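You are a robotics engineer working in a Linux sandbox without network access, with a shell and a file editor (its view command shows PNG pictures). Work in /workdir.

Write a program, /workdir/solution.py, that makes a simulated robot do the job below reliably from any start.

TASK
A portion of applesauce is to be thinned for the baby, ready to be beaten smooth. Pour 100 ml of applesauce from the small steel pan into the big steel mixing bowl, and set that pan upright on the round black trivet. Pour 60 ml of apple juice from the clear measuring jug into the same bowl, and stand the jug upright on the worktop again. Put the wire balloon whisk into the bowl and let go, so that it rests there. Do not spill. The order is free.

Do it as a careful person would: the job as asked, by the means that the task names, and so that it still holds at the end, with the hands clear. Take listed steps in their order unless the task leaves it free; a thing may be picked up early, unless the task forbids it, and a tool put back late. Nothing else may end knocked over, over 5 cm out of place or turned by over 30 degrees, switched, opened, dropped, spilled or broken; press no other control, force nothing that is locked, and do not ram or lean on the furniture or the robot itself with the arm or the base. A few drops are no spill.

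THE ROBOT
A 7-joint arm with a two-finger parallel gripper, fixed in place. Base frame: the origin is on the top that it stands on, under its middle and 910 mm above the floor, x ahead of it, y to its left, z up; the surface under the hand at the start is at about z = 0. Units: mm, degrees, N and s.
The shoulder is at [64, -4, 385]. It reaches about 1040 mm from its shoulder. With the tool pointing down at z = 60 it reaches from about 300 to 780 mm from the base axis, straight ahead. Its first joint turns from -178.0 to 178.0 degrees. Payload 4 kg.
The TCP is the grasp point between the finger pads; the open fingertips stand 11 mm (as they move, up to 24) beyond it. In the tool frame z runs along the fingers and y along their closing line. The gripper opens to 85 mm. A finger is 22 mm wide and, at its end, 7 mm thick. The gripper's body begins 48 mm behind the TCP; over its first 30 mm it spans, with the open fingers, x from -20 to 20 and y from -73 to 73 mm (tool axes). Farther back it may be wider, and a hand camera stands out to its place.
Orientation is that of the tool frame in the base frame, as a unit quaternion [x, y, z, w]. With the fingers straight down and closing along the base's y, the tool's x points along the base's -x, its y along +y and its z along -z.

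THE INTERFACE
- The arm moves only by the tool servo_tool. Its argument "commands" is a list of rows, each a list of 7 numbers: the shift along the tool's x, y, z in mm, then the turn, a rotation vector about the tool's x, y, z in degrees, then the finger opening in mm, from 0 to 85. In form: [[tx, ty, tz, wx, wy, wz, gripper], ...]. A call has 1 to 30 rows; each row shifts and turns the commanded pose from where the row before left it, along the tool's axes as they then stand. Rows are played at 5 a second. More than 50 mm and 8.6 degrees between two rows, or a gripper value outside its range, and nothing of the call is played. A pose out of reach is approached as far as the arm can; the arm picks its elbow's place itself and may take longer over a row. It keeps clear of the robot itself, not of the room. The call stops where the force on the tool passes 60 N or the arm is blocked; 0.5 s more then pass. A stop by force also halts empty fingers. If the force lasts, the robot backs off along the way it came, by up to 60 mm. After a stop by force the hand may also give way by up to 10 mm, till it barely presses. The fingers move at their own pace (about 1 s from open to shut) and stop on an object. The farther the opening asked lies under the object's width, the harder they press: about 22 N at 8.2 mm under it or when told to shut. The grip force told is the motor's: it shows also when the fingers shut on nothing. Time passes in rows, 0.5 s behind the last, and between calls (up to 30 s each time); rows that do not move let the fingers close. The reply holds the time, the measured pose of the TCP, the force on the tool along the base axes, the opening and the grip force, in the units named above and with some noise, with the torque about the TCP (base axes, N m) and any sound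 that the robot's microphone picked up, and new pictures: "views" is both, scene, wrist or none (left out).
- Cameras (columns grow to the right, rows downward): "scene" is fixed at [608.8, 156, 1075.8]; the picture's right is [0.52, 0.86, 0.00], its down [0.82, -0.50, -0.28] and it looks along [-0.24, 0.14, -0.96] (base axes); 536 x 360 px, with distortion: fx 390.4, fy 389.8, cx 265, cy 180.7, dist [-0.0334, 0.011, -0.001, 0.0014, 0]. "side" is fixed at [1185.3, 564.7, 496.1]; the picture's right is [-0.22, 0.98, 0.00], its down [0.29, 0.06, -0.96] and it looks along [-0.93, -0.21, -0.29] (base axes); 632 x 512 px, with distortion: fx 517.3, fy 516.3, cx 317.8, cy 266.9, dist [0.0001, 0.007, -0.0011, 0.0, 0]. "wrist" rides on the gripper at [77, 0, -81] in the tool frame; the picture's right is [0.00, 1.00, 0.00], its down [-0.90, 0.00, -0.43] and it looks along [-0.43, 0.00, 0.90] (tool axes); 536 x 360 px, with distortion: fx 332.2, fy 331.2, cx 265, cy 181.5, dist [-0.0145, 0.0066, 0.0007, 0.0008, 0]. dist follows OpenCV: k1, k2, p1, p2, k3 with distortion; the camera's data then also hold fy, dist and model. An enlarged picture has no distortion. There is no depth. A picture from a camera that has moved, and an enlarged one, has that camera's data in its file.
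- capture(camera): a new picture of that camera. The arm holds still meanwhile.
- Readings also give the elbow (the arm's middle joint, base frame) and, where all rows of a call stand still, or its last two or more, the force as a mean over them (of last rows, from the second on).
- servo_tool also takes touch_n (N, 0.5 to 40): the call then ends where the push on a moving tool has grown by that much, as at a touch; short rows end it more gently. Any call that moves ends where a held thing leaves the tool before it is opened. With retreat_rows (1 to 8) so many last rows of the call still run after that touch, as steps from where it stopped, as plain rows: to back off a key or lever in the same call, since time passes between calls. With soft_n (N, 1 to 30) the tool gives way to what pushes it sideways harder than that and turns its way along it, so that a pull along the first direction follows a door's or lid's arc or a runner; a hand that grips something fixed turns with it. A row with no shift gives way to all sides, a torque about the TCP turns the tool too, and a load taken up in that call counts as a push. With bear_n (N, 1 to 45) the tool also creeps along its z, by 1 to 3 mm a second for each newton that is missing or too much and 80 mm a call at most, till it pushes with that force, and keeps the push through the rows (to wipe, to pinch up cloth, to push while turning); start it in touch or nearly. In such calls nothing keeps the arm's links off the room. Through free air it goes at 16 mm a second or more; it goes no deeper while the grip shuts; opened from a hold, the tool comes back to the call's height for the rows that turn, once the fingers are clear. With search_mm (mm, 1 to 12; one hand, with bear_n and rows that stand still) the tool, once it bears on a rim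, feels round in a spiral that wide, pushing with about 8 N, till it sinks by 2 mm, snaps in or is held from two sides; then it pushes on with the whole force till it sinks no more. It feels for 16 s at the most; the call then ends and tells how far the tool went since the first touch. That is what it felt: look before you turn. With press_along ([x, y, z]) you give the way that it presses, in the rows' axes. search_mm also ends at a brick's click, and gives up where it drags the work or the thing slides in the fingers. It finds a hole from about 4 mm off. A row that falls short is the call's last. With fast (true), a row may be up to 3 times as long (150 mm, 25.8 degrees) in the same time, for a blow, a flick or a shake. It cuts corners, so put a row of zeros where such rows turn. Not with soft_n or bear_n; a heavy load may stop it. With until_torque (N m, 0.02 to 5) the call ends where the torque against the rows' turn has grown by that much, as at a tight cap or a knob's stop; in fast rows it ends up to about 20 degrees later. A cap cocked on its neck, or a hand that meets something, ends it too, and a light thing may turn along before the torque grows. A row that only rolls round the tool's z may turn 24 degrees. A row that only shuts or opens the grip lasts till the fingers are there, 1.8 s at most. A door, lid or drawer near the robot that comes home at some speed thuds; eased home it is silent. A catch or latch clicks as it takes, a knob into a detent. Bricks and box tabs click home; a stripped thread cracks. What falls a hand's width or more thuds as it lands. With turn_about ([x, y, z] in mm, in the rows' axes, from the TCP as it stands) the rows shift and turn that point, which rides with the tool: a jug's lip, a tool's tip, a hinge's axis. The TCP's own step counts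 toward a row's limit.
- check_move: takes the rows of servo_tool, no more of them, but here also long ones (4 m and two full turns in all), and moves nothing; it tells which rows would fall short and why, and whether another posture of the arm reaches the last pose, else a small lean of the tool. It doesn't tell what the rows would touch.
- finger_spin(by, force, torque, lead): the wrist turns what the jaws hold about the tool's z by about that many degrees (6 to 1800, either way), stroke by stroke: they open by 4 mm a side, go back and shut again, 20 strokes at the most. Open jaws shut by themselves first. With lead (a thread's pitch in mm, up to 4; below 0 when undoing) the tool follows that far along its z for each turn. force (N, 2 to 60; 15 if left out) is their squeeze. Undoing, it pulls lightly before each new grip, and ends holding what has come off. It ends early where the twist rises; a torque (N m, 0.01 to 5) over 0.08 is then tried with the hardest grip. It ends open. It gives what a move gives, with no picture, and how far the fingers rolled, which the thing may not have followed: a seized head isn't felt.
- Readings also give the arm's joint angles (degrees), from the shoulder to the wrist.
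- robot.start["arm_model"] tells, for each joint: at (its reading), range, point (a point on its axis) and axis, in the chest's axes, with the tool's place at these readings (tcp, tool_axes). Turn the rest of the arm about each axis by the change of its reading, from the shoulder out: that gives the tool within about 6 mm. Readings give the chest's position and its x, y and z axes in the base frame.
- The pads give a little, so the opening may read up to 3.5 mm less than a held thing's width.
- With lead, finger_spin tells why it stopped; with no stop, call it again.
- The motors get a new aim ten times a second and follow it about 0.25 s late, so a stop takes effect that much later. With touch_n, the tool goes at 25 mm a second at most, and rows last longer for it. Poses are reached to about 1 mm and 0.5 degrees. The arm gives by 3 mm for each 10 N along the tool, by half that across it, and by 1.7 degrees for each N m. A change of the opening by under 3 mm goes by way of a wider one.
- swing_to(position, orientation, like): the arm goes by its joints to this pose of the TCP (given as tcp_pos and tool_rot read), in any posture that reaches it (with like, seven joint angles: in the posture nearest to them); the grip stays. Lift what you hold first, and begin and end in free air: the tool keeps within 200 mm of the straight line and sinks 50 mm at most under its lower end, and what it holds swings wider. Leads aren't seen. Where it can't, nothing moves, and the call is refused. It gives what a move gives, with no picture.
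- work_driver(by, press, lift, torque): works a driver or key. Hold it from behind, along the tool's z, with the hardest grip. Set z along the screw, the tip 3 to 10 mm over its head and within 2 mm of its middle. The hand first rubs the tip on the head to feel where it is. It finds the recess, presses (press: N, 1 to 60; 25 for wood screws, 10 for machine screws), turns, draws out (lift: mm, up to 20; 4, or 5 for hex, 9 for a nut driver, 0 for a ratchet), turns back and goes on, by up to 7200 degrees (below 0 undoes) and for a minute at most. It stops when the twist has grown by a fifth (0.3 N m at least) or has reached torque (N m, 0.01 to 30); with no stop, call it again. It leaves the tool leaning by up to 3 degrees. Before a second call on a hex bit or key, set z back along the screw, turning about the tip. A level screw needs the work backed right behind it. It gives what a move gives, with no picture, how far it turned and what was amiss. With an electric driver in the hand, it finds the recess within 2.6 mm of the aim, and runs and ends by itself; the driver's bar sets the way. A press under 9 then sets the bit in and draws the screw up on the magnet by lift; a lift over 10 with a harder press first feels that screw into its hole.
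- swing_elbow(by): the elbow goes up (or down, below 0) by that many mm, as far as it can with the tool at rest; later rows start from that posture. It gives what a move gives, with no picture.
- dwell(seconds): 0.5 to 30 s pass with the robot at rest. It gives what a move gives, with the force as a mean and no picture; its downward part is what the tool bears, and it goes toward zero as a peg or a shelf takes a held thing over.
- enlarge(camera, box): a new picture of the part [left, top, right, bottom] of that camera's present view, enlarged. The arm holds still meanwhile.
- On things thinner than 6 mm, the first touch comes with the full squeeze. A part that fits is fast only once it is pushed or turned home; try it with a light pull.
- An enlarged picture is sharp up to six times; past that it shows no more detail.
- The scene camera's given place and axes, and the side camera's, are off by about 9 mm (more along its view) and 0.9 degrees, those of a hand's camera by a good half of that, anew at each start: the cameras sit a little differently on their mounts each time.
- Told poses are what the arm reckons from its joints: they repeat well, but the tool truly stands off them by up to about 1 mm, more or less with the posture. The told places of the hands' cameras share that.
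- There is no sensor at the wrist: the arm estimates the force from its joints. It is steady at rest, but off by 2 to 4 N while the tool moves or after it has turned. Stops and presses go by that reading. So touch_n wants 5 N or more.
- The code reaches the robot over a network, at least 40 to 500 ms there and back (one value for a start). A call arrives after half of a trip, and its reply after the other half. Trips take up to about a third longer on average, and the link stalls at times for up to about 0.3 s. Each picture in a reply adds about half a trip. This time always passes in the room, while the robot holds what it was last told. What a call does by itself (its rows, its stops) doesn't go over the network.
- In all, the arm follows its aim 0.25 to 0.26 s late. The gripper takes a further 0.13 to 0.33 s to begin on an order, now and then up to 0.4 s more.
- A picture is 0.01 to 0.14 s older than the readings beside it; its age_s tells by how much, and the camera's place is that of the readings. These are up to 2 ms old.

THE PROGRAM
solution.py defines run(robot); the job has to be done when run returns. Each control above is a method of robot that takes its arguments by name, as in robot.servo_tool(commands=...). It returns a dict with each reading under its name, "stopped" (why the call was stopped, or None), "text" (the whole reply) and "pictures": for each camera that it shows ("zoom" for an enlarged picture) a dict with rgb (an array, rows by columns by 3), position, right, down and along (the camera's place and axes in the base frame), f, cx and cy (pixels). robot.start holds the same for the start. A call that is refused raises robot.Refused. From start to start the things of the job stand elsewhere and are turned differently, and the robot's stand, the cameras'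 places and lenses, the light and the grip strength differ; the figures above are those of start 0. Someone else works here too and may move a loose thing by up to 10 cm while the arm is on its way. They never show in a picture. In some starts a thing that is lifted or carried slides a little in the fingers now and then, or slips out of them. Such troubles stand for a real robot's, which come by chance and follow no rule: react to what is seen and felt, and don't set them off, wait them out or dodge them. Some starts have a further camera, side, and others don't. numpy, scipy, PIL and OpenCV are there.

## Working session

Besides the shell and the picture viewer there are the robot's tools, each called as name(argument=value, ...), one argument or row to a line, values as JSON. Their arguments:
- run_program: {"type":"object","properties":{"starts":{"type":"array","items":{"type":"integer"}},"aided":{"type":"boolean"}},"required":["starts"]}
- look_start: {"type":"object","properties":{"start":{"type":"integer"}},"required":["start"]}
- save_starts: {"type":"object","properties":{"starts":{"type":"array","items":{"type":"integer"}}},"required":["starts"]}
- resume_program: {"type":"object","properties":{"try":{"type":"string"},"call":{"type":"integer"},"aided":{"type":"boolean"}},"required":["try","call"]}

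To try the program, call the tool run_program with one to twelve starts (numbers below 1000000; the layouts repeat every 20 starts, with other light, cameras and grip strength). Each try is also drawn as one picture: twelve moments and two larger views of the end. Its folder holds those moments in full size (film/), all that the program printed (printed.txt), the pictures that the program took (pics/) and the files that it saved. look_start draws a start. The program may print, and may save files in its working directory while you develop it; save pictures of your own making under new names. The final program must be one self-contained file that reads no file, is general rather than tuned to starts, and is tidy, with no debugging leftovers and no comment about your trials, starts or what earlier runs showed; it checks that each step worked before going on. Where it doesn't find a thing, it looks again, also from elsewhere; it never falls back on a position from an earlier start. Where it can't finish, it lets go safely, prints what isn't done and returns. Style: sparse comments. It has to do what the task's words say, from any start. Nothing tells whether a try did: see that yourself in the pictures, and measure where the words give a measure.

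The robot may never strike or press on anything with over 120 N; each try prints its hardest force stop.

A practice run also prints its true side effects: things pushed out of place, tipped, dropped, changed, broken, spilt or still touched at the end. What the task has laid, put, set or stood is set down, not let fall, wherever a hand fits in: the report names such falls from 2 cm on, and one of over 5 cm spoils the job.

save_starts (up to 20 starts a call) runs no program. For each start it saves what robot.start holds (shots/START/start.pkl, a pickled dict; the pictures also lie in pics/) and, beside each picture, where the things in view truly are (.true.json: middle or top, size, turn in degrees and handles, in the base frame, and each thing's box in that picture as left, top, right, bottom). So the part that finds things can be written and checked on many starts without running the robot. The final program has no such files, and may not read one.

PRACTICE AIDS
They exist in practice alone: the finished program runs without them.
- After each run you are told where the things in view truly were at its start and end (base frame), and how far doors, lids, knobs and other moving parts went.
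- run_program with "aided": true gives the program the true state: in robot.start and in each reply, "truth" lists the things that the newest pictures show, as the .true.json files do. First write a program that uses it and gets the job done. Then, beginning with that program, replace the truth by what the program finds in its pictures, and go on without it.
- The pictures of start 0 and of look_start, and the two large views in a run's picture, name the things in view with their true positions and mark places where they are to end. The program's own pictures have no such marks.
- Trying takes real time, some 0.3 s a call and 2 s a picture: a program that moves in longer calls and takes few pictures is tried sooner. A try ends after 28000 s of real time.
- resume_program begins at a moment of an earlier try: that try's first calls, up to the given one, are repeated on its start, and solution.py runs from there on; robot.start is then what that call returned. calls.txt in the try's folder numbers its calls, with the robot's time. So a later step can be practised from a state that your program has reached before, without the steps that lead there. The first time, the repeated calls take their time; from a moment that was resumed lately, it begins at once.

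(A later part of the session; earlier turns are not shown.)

```bash
cd /workdir; cat src/e_sight.py
```

```text
# ---------------------------------------------------------------- looking

class Sight:
    """Keeps track of where the things are."""
    SWEEP = (45, 0, 80, -40)

    def __init__(self, robot, arm):
        self.robot, self.arm = robot, arm
        self.mounts = {"wrist": np.eye(4), "scene": np.eye(4)}
        self.camera = inv(arm.tool) @ View(robot.start["pictures"]["wrist"]).told
        self.places = {}
        self.scene_calibrated = False

    def posts(self, *but):
        rows = [(*apply(T, (x, 0, top)), radius, low) for thing, T in self.places.items() if thing not in but
                for x, radius, low, top in thing.posts]
        return np.array(rows + [np.zeros(5)])

    def wrist_view(self, pic):
        view, half = View(pic, self.mounts["wrist"]), self.arm.gap / 2
        tip = np.interp(half, (0, 20, 42.5), (26, 24, 13))
        for side in (1, -1):
            for wide, ys, zs in ((12, (half - 1, half + 12), (tip, tip - 40)), (15, (half, half + 32), (tip - 40, -45))):
                view.hide(apply(self.arm.tool, [(x, side * y, z) for x in (-wide, wide) for y in ys for z in zs]))
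        return view

    def look(self):
        return self.wrist_view(self.arm.play([self.arm.pose], views="wrist")["pictures"]["wrist"])

    def overview(self):
        return View(self.robot.capture(camera="scene")["pictures"]["scene"], self.mounts["scene"])

    def closer(self, view, points):
        uv = view.project(points)
        box = np.r_[(uv.min(0) - 12).clip(0, view.size - 40), (uv.max(0) + 12).clip(40, view.size)]
        return self.wrist_view(self.robot.enlarge(camera="wrist", box=box.tolist())["pictures"]["zoom"])

    def aim(self, point, elevation, distance, side=0, roll=None):
        """Point the hand's camera at a place, as nearly in the wanted way as the arm allows."""
        arm, routes, dislike = self.arm, [], []
        rolls = range(-150, 151, 50) if roll is None else (roll, roll - 30, roll + 30)
        for steeper, aside, spin in product((0, 12, -12, 24, -24), (0, -25, 25), rolls):
            camera = (shift(*point) @ turn(Z, heading(point - arm.base) + side + aside)
                      @ turn(Y, 90 + elevation + steeper) @ turn(Z, -90 - spin) @ shift(z=-distance))
            tool = raised(camera @ inv(self.camera), 240)
            routes.append([arm.upright(tool), tool])
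            dislike.append(abs(steeper) / 8 + abs(aside) / 60 + abs(spin_between(arm.tool, tool)) / 300)
        best = routes[arm.choose(routes, self.posts(), dislike)]
        arm.swing(arm.follow([best], self.posts())[1][0])
        if arm.opening < 85:
            arm.fingers(85)

    def in_overview(self, thing, view):
        found = locate(thing, view, self.arm.base + (350, 250, 0), 650)
        return [T for T, fit in found if fit > 0.7 * thing.sure and T[0, 3] > 0
                and 200 < np.linalg.norm(T[:3, 3] - self.arm.base) < 1000]

    def guesses(self, thing):
        if thing in self.places:
            yield self.places[thing], 0
        for k, bearing in enumerate(self.SWEEP):
            side = (20, -20)[k % 2]
            yield from ((T, side) for T in self.in_overview(thing, self.overview()))
            spot = self.arm.base + 580 * toward(bearing)
            with suppress(Trouble):
                self.aim(spot, 75, 600)
                yield from ((T, side) for T, fit in locate(thing, self.look(), spot, 450, 2) if fit > 0.7 * thing.sure)

    def look_at(self, thing, middle, side):
        """The whisk may lie under the bowl's rim, so it is seen from the far side, with the bowl blanked out."""
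        if thing is not Whisk:
            self.aim(middle, thing.elevation, 420, side)
            return self.look()
        bowl = self.places[Bowl]
        self.aim(middle, 74, 350, side + heading(bowl[:3, 3] - middle) - heading(middle - self.arm.base))
        view = self.look()
        view.hide(apply(bowl, ring(Bowl.radius + 8, Bowl.height)))
        return view

    def footing(self, thing, T):
        on_trivet = thing is Pan and np.linalg.norm((T - self.places[Trivet])[:2, 3]) < 70
        return np.r_[T[:2, 3], Trivet.height * on_trivet]

    def home_in(self, thing, T, side):
        """Look at a likely place, and again wherever the thing shows, till it is seen well and in the middle."""
        for _ in range(3):
            middle = apply(T, thing.middle)
            view = self.look_at(thing, middle, side)
            T, fit = (locate(thing, view, self.footing(thing, T), 150) or [(T, 0)])[0]
            centred = np.linalg.norm(apply(T, thing.middle) - middle) < 45
            if centred and thing is Jug and fit > 0.7 * thing.sure:
                self.aim(apply(T, 110 * Z), 86, 300, side)
                T, fit = settle(thing, [view, self.look()], T)
            if centred and fit > thing.sure:
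                self.places[thing] = T
                return view
            if centred or fit < 0.7 * thing.sure:
                break
        raise Trouble(f"the {thing.name} is not there")

    def find(self, thing):
        """Look at a thing from close by, searching for it if it is not where it was last seen."""
        for T, side in self.guesses(thing):
            with suppress(Trouble):
                return self.home_in(thing, T, side)
        raise Lost(f"the {thing.name} was not found")

    def recheck(self, thing):
        T = thing.recheck(self.look(), self.places[thing])
        if T is None:
            raise Trouble(f"the {thing.name} is no longer where it was")
        self.places[thing] = T
        return T

    def survey(self):
        view = View(self.robot.start["pictures"]["scene"])
        for thing in (Bowl, Trivet, Pan, Jug, Whisk):
            for T in self.in_overview(thing, view)[:1]:
                self.places[thing] = T

    def fit_fingers(self, views):
        """Shift the hand's camera so that the dark, open fingers appear where they should."""
        brightest = np.log(np.max([view.smooth.mean(2) for view in views], 0) + 10)
        shifts = np.stack(np.meshgrid(*[np.arange(-18, 18.1, 1.5)] * 3), -1).reshape(-1, 1, 3)
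        view = views[0]
        view.correct(np.eye(4))
        outside, inside = (sample(brightest, view.project(apply(view.told @ inv(self.camera), np.concatenate(finger_outline(grow)))
                                                          - shifts @ view.axes.T)) for grow in (1.5, -1.5))
        self.mounts["wrist"] = shift(*shifts[(outside - inside).clip(-0.7, 0.7).mean(1).argmax(), 0])

    def calibrate_wrist(self):
        """Fit the hand camera's mount to the fingers and to the trivet as seen from three sides."""
        self.fit_fingers([View(self.robot.start["pictures"]["wrist"])])
        views = [self.find(Trivet)]
        tools, trivet = [self.arm.tool], self.places[Trivet]
        beside = trivet[:3, 3] + 130 * toward(heading(trivet[:3, 3] - self.arm.base) - 90)
        for way in ((trivet[:3, 3], 78, 320, 0, 0), (beside, 72, 520, 0, 110)):
            self.aim(*way)
            views.append(self.look())
            tools.append(self.arm.tool)
        self.fit_fingers(views)
        self.camera[:3, 3] = np.mean([(inv(tool) @ view.told)[:3, 3] for tool, view in zip(tools, views)], 0)
        fingers = [[apply(view.told @ inv(self.camera), c) for c in finger_outline()] for view in views]
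        for view in views:
            view.visible[5:-5, 5:-5] = 1

        def model(x):
            for view in views:
                view.correct(nudge(x))
            return [(view, Trivet.curves(view, shift(*x[6:]) @ trivet)) for view in views] + list(zip(views, fingers))

        x, _ = align(model, [6, 6, 6, 0.6, 0.6, 0.6, 10, 10], (12, 8, 5, 3, 2, 2), np.r_[self.mounts["wrist"][:3, 3], np.zeros(5)])
        parts = model(x)
        if min(support([part]) for part in parts[:3]) < 0.7 or support(parts[3:]) < 0.5:
            raise Trouble("the hand's camera could not be calibrated")
        self.mounts["wrist"], self.places[Trivet] = nudge(x), shift(*x[6:]) @ trivet

    def calibrate_scene(self):
        """Fit the scene camera's mount to the things just seen from close by."""
        view, things = self.overview(), [thing for thing in (Bowl, Trivet, Pan) if thing in self.places]
        offsets = [self.places[thing][:3, 3] - T[:3, 3] for thing in things
                   for T, fit in locate(thing, view, self.places[thing][:3, 3], 60, 1) if fit > thing.sure]

        def model(x):
            view.correct(nudge(x))
            return [(view, thing.curves(view, self.places[thing])) for thing in things]

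        starts = [np.r_[offset @ view.axes, 0, 0, 0] for offset in offsets + [np.zeros(3)]]
        x, _ = max((align(model, [20, 20, 20, 0.5, 0.5, 1], (4, 3, 2), start) for start in starts), key=lambda fit: fit[1])
        self.mounts["scene"], self.scene_calibrated = nudge(x), True

    def watch(self, thing):
        """Check on a round thing with both cameras while the hand is full; gives how far it has moved, or None."""
        views, old = [self.look(), self.overview()], self.places[thing]

        def evidence(T):
            return sum(support([(view, thing.curves(view, T))], 0.8) ** 2 for view in views) ** 0.5

        others = [refine(thing, views, T, (4, 3, 2))[0] for view in views for T, _ in locate(thing, view, old[:3, 3], 140, 2)]
        best = max(others + [old], key=evidence)
        if evidence(best) > max(0.42, evidence(old) + 0.12):
            self.places[thing] = best
            return apart(best, old)[0]
        return 0.0 if evidence(old) > 0.3 else None

    def fit_held(self, curves, spread, views, tries):
        """Fit the held thing's pose in the fingers; curves(view, T, extra) are its edges at pose T."""
        tool, pose = self.arm.tool, self.arm.pose

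        def placed(x):
            return tool @ nudge(x) @ inv(tool) @ pose

        def model(x, views=views):
            return [(view, curves(view, placed(x), x[6:])) for view in views]

        starts = [np.r_[slide, 0, sag, 0, np.zeros(len(spread) - 6)] for slide, sag in tries]
        best = None
        for start in starts:
            x, _ = align(lambda x: model(x, views[:1]), spread, (14, 8, 5), start)
            x, fit = align(model, spread, (5, 3, 2, 2), x)
            best = max(best or (x, fit), (x, fit), key=lambda item: item[1])
            if fit > 0.75:
                break
        if best[1] < 0.45:
            raise Trouble(f"the {self.arm.held.name} is not seen to sit well in the fingers")
        self.arm.grip = inv(placed(best[0])) @ tool
        return best[0][6:]

    def slips(self):
        down = -self.arm.tool[2, :3]
        return [(mm * down, sag) for mm in (0, 6, 12) for sag in (0, -6, 6, -13, -20)]

    def held_pan(self):
        self.fit_held(lambda view, T, _: Pan.curves(view, T), [4, 1, 4, 2, 6, 3], [self.look()], self.slips())

    def held_jug(self, volume, measure=False):
        """Fit the jug's pose in the fingers from its rim and the juice's edge; gives the juice's volume."""
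        hollow, pose = Jug.hollow, self.arm.pose
        level = hollow.level(pose[2, :3], volume)
        wall = hollow.shore(pose[2, :3], level)[0]
        centre = (wall.min(0) + wall.max(0)) / 2
        centre += (level - pose[2, :3] @ centre) * pose[2, :3]
        rim = ring(Jug.radius, Jug.height, count=144)[28:-27]

        def curves(view, T, extra):
            shore = hollow.shore(T[2, :3], T[2, :3] @ centre + extra[0])
            return [apply(T, c) for c in (rim, *shore[:1 + measure])]

        views = [self.look()]
        if measure:
            views.append(self.closer(views[0], apply(pose, wall)))
        rise, = self.fit_held(curves, [3, 1, 3, 2, 6, 2, 5 if measure else 0.5], views, self.slips())
        up = self.arm.pose[2, :3]
        return hollow.volume(up, up @ centre + rise)

    def sauce_in_bowl(self):
        """The sauce's volume from the width of its pool; 0 while it does not cover the bowl's floor."""
        bowl = self.places[Bowl]
        view = self.closer(self.look(), apply(bowl, ring(85, 20)))
        if not view.is_orange(apply(bowl, Bowl.shore(44))):
            return 0.0
        radii = np.arange(40, 90, 0.1)
        colours = sample(view.smooth, view.project(apply(bowl, [Bowl.shore(radius) for radius in radii])))
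        orange = np.maximum.accumulate(colours[::-1] @ (1, 0, -1))[::-1]  # fills in the glints
        edge = radii[ndimage.gaussian_filter1d(orange, 4, axis=0, order=1).argmin(0)]
        circle = least_squares(lambda x: ring(1, 1) @ x - edge, np.median(edge) * Z, loss="cauchy", f_scale=0.3)
        if np.mean(np.abs(circle.fun) < 0.7) < 0.4:
            raise Trouble("the sauce's edge is not seen in the bowl")
        return Bowl.volume(circle.x[2])
```

```bash
cd /workdir; cat src/f_job.py src/z_dev.py
```

```text
# ---------------------------------------------------------------- the job

def tipping(vessel, tilt):
    """The vessel tipped toward its spout, with the lip at the origin."""
    return turn(np.cross(Z, unit(vessel.lip * (1, 1, 0))), tilt) @ shift(*-vessel.lip)


def kept_at(vessel, tilt):
    """What the vessel holds, level with its lip, at that tilt."""
    up = tipping(vessel, tilt)[2, :3]
    brink = unit(vessel.lip * (1, 1, 0)) * (vessel.hollow.radius + vessel.hollow.slope * vessel.height) + vessel.height * Z
    return vessel.hollow.volume(up, up @ brink)


def tilt_keeping(vessel, volume):
    return brentq(lambda tilt: kept_at(vessel, tilt) - max(volume, 1), 0, 90)


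class Job:
    CARRY_HEIGHT = 170
    SAUCE_ONSET, SAUCE_PER_DEGREE = 44, 6.5
    JUICE_REST, JUICE_LEAD = 56, -2.5

    def __init__(self, robot):
        self.robot = robot
        self.arm = Arm(robot)
        self.sight = Sight(robot, self.arm)
        self.places = self.sight.places
        self.taken_from, self.taken_by = None, None
        self.sauce_in_bowl, self.sauce_tilt = 0.0, self.SAUCE_ONSET
        self.juice_before, self.juice_left, self.lead = None, None, self.JUICE_LEAD

    def approach(self, tool):
        ready = tool @ shift(z=-90)
        return [self.arm.upright(tool), raised(ready, 200), ready, tool]

    @staticmethod
    def retreat(tool):
        back = tool @ shift(z=-70)
        return [back, raised(back, 200)]

    def handling(self, tools):
        return self.approach(tools[0]) + list(tools[1:]) + self.retreat(tools[-1])

    def take(self, thing, grip):
        arm = self.arm
        if not self.sight.scene_calibrated:
            self.sight.calibrate_scene()
        route = self.approach(self.places[thing] @ grip.tool)
        arm.swing(arm.posture(route[0][None])[0])
        arm.travel(route[1:-1], 35, 8)
        T = self.sight.recheck(thing)
        arm.opening = grip.opening
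        arm.move(T @ grip.tool @ shift(z=-55), speed=8)
        T = self.sight.recheck(thing)
        if arm.move(T @ grip.tool, speed=10, touch_n=15)["stopped"]:
            raise Trouble(f"the fingers met something on their way to the {thing.name}")
        arm.fingers(0)
        if not grip.gaps[0] < arm.gap < grip.gaps[1]:
            arm.fingers(grip.opening)
            raise Trouble(f"the fingers missed the {thing.name}")
        arm.held, arm.grip, arm.least_gap = thing, inv(T) @ arm.tool, grip.gaps[0]
        self.taken_from, self.taken_by = T, grip

    def lift(self):
        self.arm.move(shift(z=30) @ self.arm.pose, speed=8)
        self.check_hold()
        if not self.held_well():
            raise Trouble(f"the {self.arm.held.name} slid in the fingers")
        self.arm.move(self.hoisted(self.taken_from), speed=14, rate=3)

    def hoisted(self, T):
        """The held thing at carrying height, drawn in as far as the arm needs to get it there."""
        wrist = apply(T @ self.arm.grip, -310 * Z) * (1, 1, 0) - self.arm.base
        return shift(*-unit(wrist) * max(0, np.linalg.norm(wrist) - 665)) @ raised(T, self.CARRY_HEIGHT)

    def check_hold(self):
        if self.arm.held is Pan:
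            self.sight.held_pan()
        elif self.arm.held is Jug:
            self.sight.held_jug(self.juice_left)

    def held_well(self):
        slide, sag = apart(self.arm.grip, self.taken_by.tool)
        return slide < self.taken_by.leeway and sag < 15

    def carry(self, *route):
        self.arm.carry(route, self.sight.posts(self.arm.held))

    def set_down(self, T):
        """Lower the held vessel until it bears, which also rights it if it has sagged in the fingers."""
        arm = self.arm
        for _ in range(3):
            arm.move(shift(z=-2) @ T, speed=4, rate=2, touch_n=9)
            if arm.pose[2, 3] < T[2, 3] + 6:
                break
        self.let_go()

    def let_go(self):
        arm = self.arm
        self.places[arm.held] = arm.pose
        arm.held, arm.grip = None, np.eye(4)
        arm.fingers(self.taken_by.opening)
        self.withdraw()

    def withdraw(self):
        arm = self.arm
        if arm.tool[2, 3] < 235:
            back, above = self.retreat(arm.tool)
            with suppress(Short):
                arm.play(arm.path(arm.tool, back, 15, 8) + arm.path(back, above, 40, 8))
            with suppress(Short):
                arm.move(arm.upright(arm.tool))

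    def over_bowl(self, vessel, yaw, tilt):
        """The vessel's pose for pouring; the lip comes down as the foot swings clear of the bowl's rim."""
        x, y, _ = self.places[Bowl][:3, 3]
        ahead = vessel.lip_ahead * unit(vessel.lip * (1, 1, 0))
        return standing(x, y, yaw, np.interp(tilt, *vessel.lip_heights)) @ shift(*ahead) @ tipping(vessel, tilt)

    def tilting(self, vessel, yaw, first, last, rate):
        return [self.over_bowl(vessel, yaw, t) for t in np.linspace(first, last, int(abs(last - first) / rate) + 2)[1:]]

    def bring_to_bowl(self, vessel, most):
        """Carry the vessel upright over the bowl, from a side that lets it tip that far; gives its yaw."""
        yaws = np.arange(-180, 180, 10)
        routes = [[raised(self.over_bowl(vessel, yaw, 0), self.CARRY_HEIGHT)]
                  + [self.over_bowl(vessel, yaw, tilt) for tilt in (0, most / 2, most)] for yaw in yaws]
        cost = self.arm.follow(routes, self.sight.posts(vessel))[0]
        cost = cost + 0.2 * (np.roll(cost, 1) + np.roll(cost, -1)).clip(0, 30)
        if cost.min() >= Arm.BLOCKED:
            raise Trouble(f"the arm cannot tip the {vessel.name} over the bowl")
        self.carry(routes[cost.argmin()][0])
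        return yaws[cost.argmin()]

    def arrive(self, target, bring):
        """Bring the held thing over a target until the target is seen to be still there."""
        for _ in range(4):
            result = bring()
            self.check_hold()
            moved = self.sight.watch(target)
            if moved is None:
                self.carry(raised(self.taken_from, self.CARRY_HEIGHT))
                if self.sight.watch(target) == 0:
                    return bring()
            elif moved < 6:
                return result
        raise Trouble(f"the {target.name} is not seen where it should be")

    # ---- applesauce

    def room_for(self, thing, T):
        x, radius, low, _ = np.transpose(thing.posts)
        side, above = gap_to_posts(apply(T, np.c_[x, 0 * x, low]), self.sight.posts(thing))
        return np.maximum(side - radius[:, None], above).min()

    def swivel(self, angle):
        """The pan's poses as it turns where it stands, edged outward if its handle has to pass the robot's stand."""
        T = self.places[Pan]
        out = T[:3, 3] - self.arm.base
        turned = np.array([T @ turn(Z, angle * k) for k in np.linspace(0, 1, 12)])
        ends = np.linalg.norm(apply(turned, [222 * X])[:, 0] - self.arm.base, axis=1)
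        push = max(0, 255 - ends.min()) * (ends.min() < ends[0] - 1)
        return np.r_[[T], shift(*push * unit(out)) @ turned]

    def turn_pan(self, angle):
        """Turn the pan on the worktop by that angle, or by as much of it as one grip allows."""
        options = [(grip, self.swivel(angle * share)) for share in (1, 0.75, 0.5) for grip in PAN_PINCH]
        routes = [self.handling(way[::2] @ grip.tool) for grip, way in options]
        grip, way = options[self.arm.choose(routes, self.sight.posts(Pan), np.repeat((0, 20, 22), 2))]
        self.take(Pan, grip)
        way = [self.arm.pose, *way[1:]]
        shares = np.linspace(0, 1, int(apart(way[1], way[2])[1] / 3.5) + 2)[1:]
        self.arm.play([T for a, b in zip(way, way[1:]) for T in between(a, b, spin_between(a, b), shares)])
        self.let_go()

    def take_pan(self):
        for _ in range(4):
            self.sight.find(Pan)
            least = min(10, self.room_for(Pan, self.places[Pan]) - 1)
            bearing = heading(self.places[Bowl][:3, 3] - self.arm.base)
            options, routes = [], []
            for angle in range(-270, 271, 15):
                way = self.swivel(angle)
                if all(self.room_for(Pan, T) > least for T in way):
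                    for yaw in (bearing - 75, bearing - 95):
                        onward = [raised(T, self.CARRY_HEIGHT) for T in (way[-1], self.over_bowl(Pan, yaw, 0))]
                        onward += [self.over_bowl(Pan, yaw, tilt) for tilt in (34, 68)]
                        routes.append(self.approach(way[-1] @ PAN_GRIP.tool) + [T @ PAN_GRIP.tool for T in onward])
                        options.append((angle, way))
            dislike = [14 * (angle != 0) + abs(angle) / 25 + apart(way[0], way[-1])[0] / 3 for angle, way in options]
            angle = options[self.arm.choose(routes, self.sight.posts(Pan), dislike)][0]
            if angle == 0:
                self.take(Pan, PAN_GRIP)
                return self.lift()
            self.turn_pan(angle)
        raise Trouble("the pan's handle stays out of reach")

    def sauce_bout(self, yaw, tilt):
        arm = self.arm
        arm.play(arm.path(arm.pose, self.over_bowl(Pan, yaw, 0), 20, 3, grip=arm.grip) + self.tilting(Pan, yaw, 0, 30, 5))
        self.check_hold()
        self.sauce_tilt, self.sauce_in_bowl = tilt, None
        arm.play(arm.path(arm.pose, self.over_bowl(Pan, yaw, 30), 20, 3, grip=arm.grip) + self.tilting(Pan, yaw, 30, tilt, 2))
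        arm.play([arm.pose] * 20 + self.tilting(Pan, yaw, tilt, 30, 5))
        arm.play(self.tilting(Pan, yaw, 30, 0, 5))

    def measure_sauce(self):
        self.sauce_in_bowl = self.sight.sauce_in_bowl()
        print(f"applesauce in the bowl: {self.sauce_in_bowl:.0f} ml")

    def enough_sauce(self):
        return self.sauce_in_bowl > SAUCE_ML - 4

    def pour_sauce(self):
        """Pour in bouts, each a little steeper than the last, for as long as the grip stays good."""
        while not self.enough_sauce() and self.held_well():
            yaw = self.arrive(Bowl, lambda: self.bring_to_bowl(Pan, 68))
            tilt = self.sauce_tilt + min((SAUCE_ML - self.sauce_in_bowl) / self.SAUCE_PER_DEGREE, 6)
            if tilt > 72:
                raise Trouble("too little applesauce comes out")
            self.sauce_bout(yaw, tilt)
            self.arm.move(self.over_bowl(Pan, yaw, 0) @ shift(-45, 80, 10), speed=20, rate=3)
            self.measure_sauce()
            self.check_hold()

    def bring_to_trivet(self):
        x, y, _ = self.places[Trivet][:3, 3]
        poses = [standing(x, y, yaw, Trivet.height) for yaw in range(-180, 180, 8)]
        routes = [[raised(T, self.CARRY_HEIGHT), T] for T in poses]
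        jug = self.places.get(Jug, np.eye(4))[:2, 3]
        dislike = [max(0, 400 - np.linalg.norm(apply(T, 220 * X)[:2] - jug)) / 20 for T in poses]
        best = self.arm.choose(routes, self.sight.posts(Pan, Trivet), dislike)
        self.carry(routes[best][0])
        return poses[best]

    def applesauce(self):
        self.sight.find(Bowl)
        if self.sauce_in_bowl is None:
            self.measure_sauce()
        self.take_pan()
        self.pour_sauce()
        self.arm.move(raised(self.arm.pose, self.CARRY_HEIGHT), speed=20)
        T = self.arrive(Trivet, self.bring_to_trivet)
        self.arm.move(shift(z=40) @ T, speed=22)
        self.check_hold()
        self.set_down(T)
        self.sight.find(Pan)
        self.sight.watch(Trivet)
        if np.linalg.norm((self.places[Pan] - self.places[Trivet])[:2, 3]) > 20:
            raise Trouble("the pan does not stand in the middle of the trivet")
        if not self.enough_sauce():
            raise Trouble("the pan needs a fresh grip")

    # ---- apple juice

    def jug_spots(self):
        """Free places for the jug, among the job's other things and so on the same stretch of worktop."""
        hull = cv2.convexHull(np.float32([T[:2, 3] for T in self.places.values()]))
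        jug, bowl = self.places[Jug][:3, 3], self.places[Bowl][:3, 3]
        spots = level_grid(jug, 20, 15).reshape(-1, 3)
        spots = spots[[cv2.pointPolygonTest(hull, (float(x), float(y)), True) > 0 for x, y, _ in spots]]
        room = gap_to_posts(spots, self.sight.posts(Jug))[0].min(1) - Jug.radius
        cost = (np.linalg.norm(spots - bowl, axis=1) + 0.4 * np.linalg.norm(spots - jug, axis=1) + 3 * (45 - room).clip(0)
                + (np.linalg.norm(spots - self.arm.base, axis=1) - 680).clip(0))
        return [spots[k] for k in np.argsort(cost) if room[k] > 15][:1] + [jug]

    def turn_jug(self, spot, wanted):
        """Pinch the jug by its rim and move it, just clear of the worktop, so that its handle comes within reach."""
        T, posts = self.places[Jug], self.sight.posts(Jug)
        now = heading(T[:, 0])
        reach = self.arm.follow([self.approach(T @ grip.tool) for grip in JUG_PINCH], posts)[0]
        short = wrap(wanted - now)
        angles = [full - np.copysign(less, full) for full in (short, short - np.copysign(360, short))
                  for less in (0, 20, 40, 60, 90, 120) if less <= abs(full) + 20 and abs(full) - less < 170]
        options = []
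        for angle in angles:
            way = between(T, standing(*spot[:2], now + angle), angle, np.linspace(0, 1, 11))
            if min(self.room_for(Jug, step) for step in way) >= min(8, self.room_for(Jug, T) - 1):
                options += [(grip, angle, way) for grip, cost in zip(JUG_PINCH, reach) if cost < Arm.BLOCKED]
        if not options:
            return False
        cost, _ = self.arm.follow([self.handling(way[::2] @ grip.tool) for grip, _, way in options], posts)
        cost += [(wrap(now + angle - wanted) / 25) ** 2 + 5 * (1 + grip.tool[2, 2]) for grip, angle, _ in options]
        if cost.min() >= Arm.BLOCKED:
            return False
        grip, angle, way = options[cost.argmin()]
        self.take(Jug, grip)
        self.arm.move(shift(z=14) @ self.arm.pose, speed=5)
        self.arm.move(shift(z=14) @ way[-1], speed=14, rate=5, spin=angle)
        self.set_down(way[-1])
        return True

    def take_jug(self):
        for attempt in range(5):
            view = self.sight.find(Jug)
            T = self.places[Jug]
            if self.juice_left is None:
                self.juice_left = juice_standing(view, T)
            tool = T @ JUG_GRIP.tool
            cost, _ = self.arm.follow([self.approach(tool) + [shift(z=40) @ tool]], self.sight.posts(Jug))
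            if cost[0] < 8 + 8 * attempt:
                self.take(Jug, JUG_GRIP)
                return self.lift()
            if not any(self.turn_jug(spot, heading(self.arm.base - spot)) for spot in self.jug_spots()):
                break
        raise Trouble("the jug's handle stays out of reach")

    def measure_juice(self, yaw):
        """Measure what is left, once it lies still, with the jug tipped a little short of pouring."""
        arm, rest = self.arm, self.over_bowl(Jug, yaw, self.JUICE_REST)
        arm.play(arm.path(arm.pose, rest, 8, 1.5, grip=arm.grip) + [rest] * 12)
        self.juice_left = self.sight.held_jug(self.juice_left, measure=True)
        self.juice_before = self.juice_before or self.juice_left

    def juice_missing(self):
        return JUICE_ML - (self.juice_before or self.juice_left) + self.juice_left

    def juice_bout(self, yaw):
        """Tip the jug to where it keeps the right amount; lead learns how much further that is than reckoned."""
        arm, rest, missing, before = self.arm, self.JUICE_REST, self.juice_missing(), self.juice_left
        self.juice_left -= 0.72 * missing if missing > 25 else missing
        tilt = tilt_keeping(Jug, self.juice_left) + self.lead
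        arm.play(arm.path(arm.pose, self.over_bowl(Jug, yaw, rest), 10, 2, grip=arm.grip)
                 + self.tilting(Jug, yaw, rest, tilt - 6, 2) + self.tilting(Jug, yaw, tilt - 6, tilt, 0.8))
        arm.play([arm.pose] * 15 + self.tilting(Jug, yaw, tilt, rest + 3, 3))
        self.measure_juice(yaw)
        print(f"apple juice in the bowl: {self.juice_before - self.juice_left:.0f} ml")
        lacked = tilt - self.lead - tilt_keeping(Jug, self.juice_left)
        self.lead += 0.25 if before - self.juice_left < 1.5 else np.clip(lacked / 2, -0.4, 0.2)

    def pour_juice(self):
        arm, rest = self.arm, self.JUICE_REST
        yaw = self.arrive(Bowl, lambda: self.bring_to_bowl(Jug, 84))
        arm.play(arm.path(arm.pose, self.over_bowl(Jug, yaw, 0), 20, 3, grip=arm.grip) + self.tilting(Jug, yaw, 0, rest - 15, 4))
        self.check_hold()
        self.measure_juice(yaw)
        while self.juice_missing() > 3 and self.held_well() and self.lead < 1:
            self.juice_bout(yaw)
        arm.play(arm.path(arm.pose, self.over_bowl(Jug, yaw, rest), 10, 2, grip=arm.grip) + self.tilting(Jug, yaw, rest, 0, 4))
        self.check_hold()

    def apple_juice(self):
        self.sight.find(Bowl)
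        self.take_jug()
        if self.juice_missing() > 4:
            self.pour_juice()
        poses = [standing(*spot[:2], yaw) for spot in self.jug_spots() for yaw in range(-180, 180, 12)]
        routes = [[self.hoisted(T), shift(z=40) @ T, T] for T in poses]
        best = self.arm.choose(routes, self.sight.posts(Jug), 30 * (np.arange(len(poses)) // 30))
        self.carry(*routes[best][:2])
        self.check_hold()
        self.set_down(poses[best])
        self.sight.find(Jug)
        if self.juice_missing() > 4:
            raise Trouble("the jug needs a fresh grip")

    # ---- whisk

    def in_bowl(self, yaw):
        """The whisk leaning in the bowl, with its handle on the rim."""
        x, y, _ = self.places[Bowl][:3, 3]
        return standing(x, y, yaw) @ shift(-54, 0, 95) @ turn(Y, 39) @ shift(z=-20)

    def bring_whisk(self):
        poses = [self.in_bowl(yaw) for yaw in range(-180, 180, 15)]
        routes = [[shift(z=130) @ T, T] for T in poses]
        best = self.arm.choose(routes, self.sight.posts(Whisk, Bowl))
        self.carry(routes[best][0])
        return poses[best]

    def whisk(self):
        self.sight.find(Bowl)
        self.sight.find(Whisk)
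        T = self.places[Whisk]
        options = [(grip, self.in_bowl(heading(T[:, 0]) + angle)) for grip in WHISK_GRIPS for angle in (-90, -45, 0, 45, 90)]
        routes = [self.approach(T @ grip.tool) + [raised(T, self.CARRY_HEIGHT) @ grip.tool, shift(z=130) @ goal @ grip.tool]
                  for grip, goal in options]
        dislike = [grip.tool[2, 3] / 4 - grip.tool[0, 3] / 40 + 5 * abs(grip.tool[1, 2]) for grip, _ in options]
        self.take(Whisk, options[self.arm.choose(routes, self.sight.posts(Whisk), dislike)][0])
        self.lift()
        T = self.arrive(Bowl, self.bring_whisk)
        self.arm.move(shift(z=30) @ T, speed=15, rate=3)
        self.arm.move(shift(z=3) @ T, speed=4, touch_n=6)
        self.let_go()
        self.sight.aim(apply(T, (-60, 0, 20)), 86, 350)
        self.sight.look()

    # ---- the whole

    def put_back(self):
        arm = self.arm
        here = standing(*arm.pose[:2, 3], spin_between(np.eye(4), arm.pose), self.taken_from[2, 3])
        if apart(arm.pose, here)[0] < 45:
            return self.set_down(here)
        arm.move(raised(here, max(arm.pose[2, 3], self.CARRY_HEIGHT)), speed=20, rate=4)
        self.carry(self.hoisted(self.taken_from), shift(z=50) @ self.taken_from)
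        self.set_down(self.taken_from)

    def recover(self):
        """Put back whatever is held and clear the hand."""
        for _ in range(4):
            with suppress(Trouble, self.robot.Refused):
                return self.put_back() if self.arm.held else self.withdraw()

    def attempt(self, step, tries=7):
        for _ in range(tries):
            try:
                step()
                return True
            except (Trouble, self.robot.Refused) as trouble:
                print(f"{step.__name__}: {trouble}")
                self.recover()
                if isinstance(trouble, Lost):
                    break
        return False

    def run(self):
        self.sight.survey()
        if not self.attempt(self.sight.calibrate_wrist):
            return print("Not done: anything")
        for step in (self.applesauce, self.apple_juice, self.whisk):
            if not self.attempt(step):
                print(f"Not done: {step.__name__}")


def juice_standing(view, T):
    """The volume of juice in the standing jug, from the height of its edge."""
    def fit(z):
        return support([(view, [apply(T, Jug.hollow.shore(Z, z)[0])])])

    heights = np.arange(13, 80, 0.5)
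    return Jug.hollow.volume(Z, heights[ndimage.gaussian_filter1d([fit(z) for z in heights], 3).argmax()])


def run(robot):
    Job(robot).run()


# ================================================================ development only
import sys, pickle, time, traceback
np.set_printoptions(precision=1, suppress=True, linewidth=220)
_NAMES = {Bowl: 'steel mixing bowl', Pan: 'milk pan', Jug: 'measuring jug', Whisk: 'whisk', Trivet: 'trivet'}
_KNOWN = ('time', 'tcp_pos', 'tool_rot', 'ft_force', 'mean force', 'torque', 'finger_gap', 'grip_force', 'joint angles', 'elbow', 'chest position', 'chest axes', "joints allow a turn about the tool's z of")


class Spy:
    def __init__(s, robot):
        s.robot, s.start, s.Refused = robot, robot.start, robot.Refused
        s.log = [('start', robot.start)]
        s.n, s.t, s.truth, s.job = 0, 0, {}, None
        s.note(robot.start)

    def note(s, r):
        s.t = r.get('time', s.t)
        for t in r.get('truth', []):
            if 'top' in t:
                t = dict(t, centre=t['top'][:2] + [9])
            old = s.truth.get(t['name'])
            held = s.job and s.job.arm.held and _NAMES[s.job.arm.held] == t['name']
            c = lambda t: np.array(t.get('centre', t.get('top')), float)
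            if old and not held and np.linalg.norm(c(t) - c(old)) > 2.5:
                print(f"    !! #{s.n} t{s.t:.0f} {t['name']} moved {c(old)} {old.get('yaw')} -> {c(t)} {t.get('yaw')} tilt {t.get('tilt')}")
            s.truth[t['name']] = dict(t, at=s.n)

    def __getattr__(s, name):
        def call(**k):
            r = getattr(s.robot, name)(**k)
            s.n += 1
            s.note(r)
            who = '>'.join(f.name for f in traceback.extract_stack() if f.name not in ('call', 'wrapped', 'play', 'run', 'attempt', '<module>', 'main', '<lambda>') and 'run_' not in f.name)
            a = s.job.arm if s.job else None
            s.log.append((who, dict(r, n=s.n, call=name, args=k, grip=a and a.grip.copy(), held=a and a.held and a.held.name,
                                    mounts=s.job and dict(s.job.sight.mounts), places=s.job and {t.name: T for t, T in s.job.places.items()})))
            extra = [l for l in r['text'].split('\n') if l.split(':')[0] not in _KNOWN and 'pics/' not in l and l.strip()]
            if r.get('stopped') or name != 'swing_elbow' and any('heard' in l or 'reach' in l for l in extra):
                print(f"    #{s.n} t{s.t:.0f} {who[-40:]}: {r.get('stopped')} {[l[:110] for l in extra if 'stopped' not in l]} F{r.get('ft_force')}")
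            return r
        return call

    def error(s, thing, T):
        t = s.truth.get(_NAMES[thing])
        if not t:
            return ''
        c = np.array(t.get('centre', t.get('top')), float)
        mid = {Pan: (75.5, -4, 49), Jug: (15, 0, 73), Bowl: (0, 0, 63), Trivet: (0, 0, 9), Whisk: (0, 0, 27)}[thing]
        return (f"err {apply(T, mid) - c} yaw {0 if thing.round else wrap(heading(T[:, 0]) - t['yaw']):.1f} tilt {tilt_of(T):.1f}/{t.get('tilt')}"
                + (f" (old {s.n - t['at']})" if t['at'] != s.n else ''))


def trace(spy, owner, name, tell):
    plain = getattr(owner, name)

    def wrapped(*a, **k):
        t0 = time.process_time()
        out = plain(*a, **k)
        print(f"  #{spy.n} t{spy.t:.0f} cpu{time.process_time() - t0:.1f} {name} {tell(out, *a, **k)} q{spy.job.arm.q.round().astype(int)}", flush=True)
        return out
    setattr(owner, name, wrapped)


def make_job(spy):
    return Job(spy)


def run(robot):
    real, sys.stdout = sys.stdout, open('out.txt', 'w')
    spy = Spy(robot)
    try:
        job = spy.job = make_job(spy)
        S, A = job.sight, job.arm
        trace(spy, S, 'find', lambda o, th, *a, **k: f"{th.name} {spy.error(th, S.places[th])}")
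        trace(spy, S, 'recheck', lambda o, th: f"{th.name} {spy.error(th, S.places[th])}")
        trace(spy, S, 'watch', lambda o, th: f"{th.name} {o} {spy.error(th, S.places[th])}")
        trace(spy, S, 'fit_held', lambda o, *a, **k: f"{o} {spy.error(A.held, A.pose)} gap {A.gap}")
        trace(spy, S, 'calibrate_scene', lambda o: f"{S.mounts['scene'][:3, 3]}")
        trace(spy, S, 'sauce_in_bowl', lambda o, *a: f"{o}")
        trace(spy, job, 'take', lambda o, th, g: f"{th.name} pitch {np.degrees(np.arcsin(-g.tool[2, 2])):.0f} {spy.error(th, A.pose)} gap {A.gap} F {spy.log[-1][1].get('grip_force')}")
        trace(spy, job, 'let_go', lambda o, *a: '')
        trace(spy, job, 'bring_to_bowl', lambda o, *a: f"{o}")
        job.run()
    except Exception:
        traceback.print_exc(file=sys.stdout)
    print('end', spy.n, spy.t)
    sys.stdout.close()
    sys.stdout = real
    pickle.dump(spy.log, open('log.pkl', 'wb'))
    print(''.join(l for l in open('out.txt') if not l.startswith('  '))[-900:])
```

```bash
cd /workdir; ls dev runs | head -120; cat dev/lib.py dev/ed.py dev/o.sh dev/x_cal.py dev/slides.py dev/t10.py
```

```text
dev:
all.sh
base.py
ed.py
g1.py
g2.py
g3.py
kin.py
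lib.py
lib0.py
look.py
mont.py
mount4.npy
mounts.pkl
o.sh
off.py
p1.py
show.py
sim.py
slides.py
t1.py
t10.py
t11.py
t12.py
t13.py
t14.py
t2.py
t3.py
t4.py
t5.py
t6.py
t7.py
t8.py
t9.py
tr.py
view.py
x_cal.py

runs:
002_start7
003_start0
004_start4
005_start4
006_start2
006_start4
006_start6
007_start0
007_start13
008_start1
008_start11
008_start15
008_start16
008_start19
008_start24
008_start3
008_start33
008_start5
008_start7
008_start8
008_start9
009_start21
009_start24
009_start44
009_start53
010_start0
010_start4
010_start5
010_start7
011_start0
011_start4
011_start5
011_start7
012_start7
013_start7
014_start7
016_start1
016_start11
016_start13
016_start16
016_start24
016_start4
016_start44
016_start64
017_start102
017_start103
017_start105
017_start108
017_start109
017_start110
017_start112
017_start114
017_start115
017_start117
017_start118
017_start119
import glob,pickle,time,sys,json
sys.path.insert(0,'/workdir/dev')
for _f in sorted(glob.glob('/workdir/src/[a-y]_*.py')): exec(compile(open(_f).read(),_f,'exec'))
from mont import mont
np.set_printoptions(precision=2, suppress=True, linewidth=200)
NAMES={Bowl:'steel mixing bowl',Pan:'milk pan',Jug:'measuring jug',Whisk:'whisk',Trivet:'trivet'}
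def true_pose(things, th):
    t=[t for t in things if t['name']==NAMES[th]]
    if not t: return None
    t=t[0]; c=t.get('centre',t.get('top'))
    return standing(c[0],c[1],t['yaw'])@shift(*-np.array({Pan:[75.5,-4,0],Jug:[15,0,0]}.get(th,[0,0,0])))
def log(run): return pickle.load(open(f'/workdir/runs/{run}/log.pkl','rb'))
def err(T,G,th):
    return np.r_[T[:2,3]-G[:2,3], 0 if th.round else wrap(heading(T[:,0])-heading(G[:,0]))]
def overlay(v,curves,up=1,col=(0,255,0),im=None):
    if im is None: im=cv2.resize(np.ascontiguousarray(v.rgb[...,::-1]).astype(np.uint8),None,fx=up,fy=up,interpolation=cv2.INTER_CUBIC)
    for c in curves:
        for u in ((v.project(c)+.5)*up-.5):
            if 0<=u[0]<im.shape[1]-1 and 0<=u[1]<im.shape[0]-1: cv2.circle(im,(int(round(u[0])),int(round(u[1]))),1,col,-1)
    return im
def ov(v,th,T,**k): return overlay(v,[apply(T,c) for c in th.outline(apply(inv(T),v.eye))],**k)

def wview(r,cam='wrist'):
    return View(r['pictures'][cam],r['mounts']['wrist' if cam=='zoom' else cam])
def pics(run,cam='wrist',who=''):
    return [(w,r) for w,r in log(run)[1:] if cam in r.get('pictures',{}) and who in w]
def bgr(r,cam='wrist'): return np.ascontiguousarray(r['pictures'][cam]['rgb'][...,::-1])
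class FakeArm:
    def __init__(s,r):
        s.tool=shift(*r['tcp_pos']); s.tool[:3,:3]=Rot.from_quat(r['tool_rot']).as_matrix(); s.gap=r['finger_gap']; s.grip=r['grip'] if r.get('grip') is not None else np.eye(4); s.base=np.array([64,-4,0.])
        s.held={t.name:t for t in NAMES}.get(r.get('held'))
    pose=Arm.pose
def sight_at(r):
    S=Sight.__new__(Sight); S.arm=FakeArm(r); S.mounts=dict(r['mounts']); S.places={t:r['places'][t.name] for t in NAMES if t.name in r['places']}
    if 'wrist' in r.get('pictures',{}): S.look=lambda:S.wrist_view(r['pictures']['wrist'])
    return S
def sub(path, old, new, n=1):
    s=open(path).read(); assert s.count(old)==n,(path,old,s.count(old)); open(path,'w').write(s.replace(old,new))
def between(path, first, last, new):
    """replace from the start of first up to (not including) last"""
    s=open(path).read(); assert s.count(first)==1,(first,s.count(first)); i=s.index(first); j=s.index(last,i+1) if last else len(s)
    open(path,'w').write(s[:i]+new+s[j:])
A,B,C,D,E_,F,DEV=['/workdir/src/'+x for x in ('a_head.py','b_shapes.py','c_view.py','d_arm.py','e_sight.py','f_job.py','z_dev.py')]
#!/bin/bash
# o.sh run [grep -v pattern]
for d in /workdir/runs/$1; do echo "== $d"; grep -vE "${2:-zzzz}" $d/out.txt | sed -E 's/  */ /g; s/\[ /[/g; s/ cpu[0-9.]*//; s/ tilt 0.0\/0//; s/ yaw 0.0//; s/\. /  /g; s/  */ /g' | { [ -n "$Q" ] && cat || sed -E 's/ q\[.*//'; } | cut -c1-190; done


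PLAN = {135.7: [], 482.7: [47, 52], 126.8: [45, 50, 55, 58], 404.0: [54, 60, 64], 395.9: 60, 469.3: 60, 637.7: 60, 476.1: 0}
def make_job(spy):
    plan = PLAN[round(float(spy.start['pictures']['scene']['position'][0]), 1)]
    class Cal(Job):
        def dump(self, vessel, most):
            real = self.places[Bowl]
            self.places[Bowl] = shift(160, -230) @ real
            yaw = self.bring_to_bowl(vessel, most)
            self.arm.move(self.over_bowl(vessel, yaw, 0), speed=20, rate=3)
            self.arm.play(self.tilting(vessel, yaw, 0, most, 4))
            self.arm.play([self.arm.pose] * (60 if vessel is Pan else 20))
            self.arm.play(self.tilting(vessel, yaw, most, 0, 6))
            self.sight.look()
            self.places[Bowl] = real
        def pool(self):
            if hasattr(self.sight.look(), 'project'):
                self.sight.closer(self.sight.look(), apply(self.places[Bowl], ring(85, 20)))
        def run(self):
            S, arm = self.sight, self.arm
            S.survey()
            S.calibrate_wrist()
            S.find(Bowl)
            self.pool()
            if isinstance(plan, list):
                self.attempt(self.take_pan)
                for tilt in plan:
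                    yaw = self.arrive(Bowl, lambda: self.bring_to_bowl(Pan, 68))
                    self.sauce_bout(yaw, tilt)
                    print('tilt', tilt, self.measure_sauce(yaw))
                    if tilt == plan[0]:
                        arm.play([arm.pose] * 30)
                        self.pool()
                Pan.lip_heights = ((0, 36, 70, 110), (225, 200, 230, 280)); self.dump(Pan, 105)
            else:
                self.attempt(self.take_jug)
                arm.move(self.hoisted(self.taken_from), speed=22, rate=3)
                if plan:
                    self.pour_juice()
                    print('before', self.juice_before, 'left', self.juice_left)
                    self.pool()
                self.dump(Jug, 104)
    return Cal(spy)
from lib import *
import os
for d in sorted(glob.glob('/workdir/runs/'+sys.argv[1])):
    run=os.path.basename(d)
    if not os.path.exists(d+'/log.pkl'): continue
    try: L=log(run)
    except Exception as e: print(run,e); continue
    prev=None; out=[]; held={}
    for k,it in enumerate(L[1:],1):
        w,r=it[0],it[-1]
        if not isinstance(r,dict) or 'tcp_pos' not in r: continue
        if not (r['grip_force']>5 and r['finger_gap']>1) : 
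            if prev and r['finger_gap']<10 and prev[5]>10: out.append(f"   LOST {prev[0]} #{k} t{r['time']}")
            prev=None; continue
        tcp=np.array(r['tcp_pos']);R=Rot.from_quat(r['tool_rot']).as_matrix()
        c=[t for t in r.get('truth',[]) if t['name'] in ('milk pan','measuring jug','whisk')]
        if not c: continue
        t=min(c,key=lambda t:np.linalg.norm(t['centre']-tcp))
        if np.linalg.norm(t['centre']-tcp)>130: continue
        p=R.T@(t['centre']-tcp)
        if prev and prev[0]==t['name']:
            held[t['name']]=held.get(t['name'],0)+r['time']-prev[2]
            if np.linalg.norm(p-prev[1])>3.2 and 'set_down' not in w: out.append(f"   {t['name']} #{k} t{prev[2]}-{r['time']} {w[-25:]} d(base) {R@(p-prev[1])} tilt {prev[3]}->{t.get('tilt')} gap {prev[5]}->{r['finger_gap']} F{r['grip_force']}")
        prev=(t['name'],p,r['time'],t.get('tilt'),k,r['finger_gap'])
    print(run,{k:round(v) for k,v in held.items()}); print(*out[:8],sep='\n',end='\n' if out else '')
from lib import *
for run in ['016_start24','016_start44','016_start64','011_start0','011_start4','011_start5','011_start7']:
    L=log(run)
    for w,r in pics(run,'zoom','heap'):
        S=sight_at(L[r['n']-1][1]); S.closer=lambda *a:wview(r,'zoom'); S.dbg=None
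        tl=max(t.get('tilt',0) for _,q in L[r['n']-8:r['n']] for t in q.get('truth',[]) if 'pan' in t['name'])
        print(run,r['n'],tl,round(S.sauce_in_bowl(),1),S.dbg, round(kept_at(Pan,tl)))
    for w,r in pics(run,who='apple_juice>find')[:1]:
        S=sight_at(r); S.closer=lambda v,p:v
        print('    top view',round(S.sauce_in_bowl(),1),S.dbg)
```

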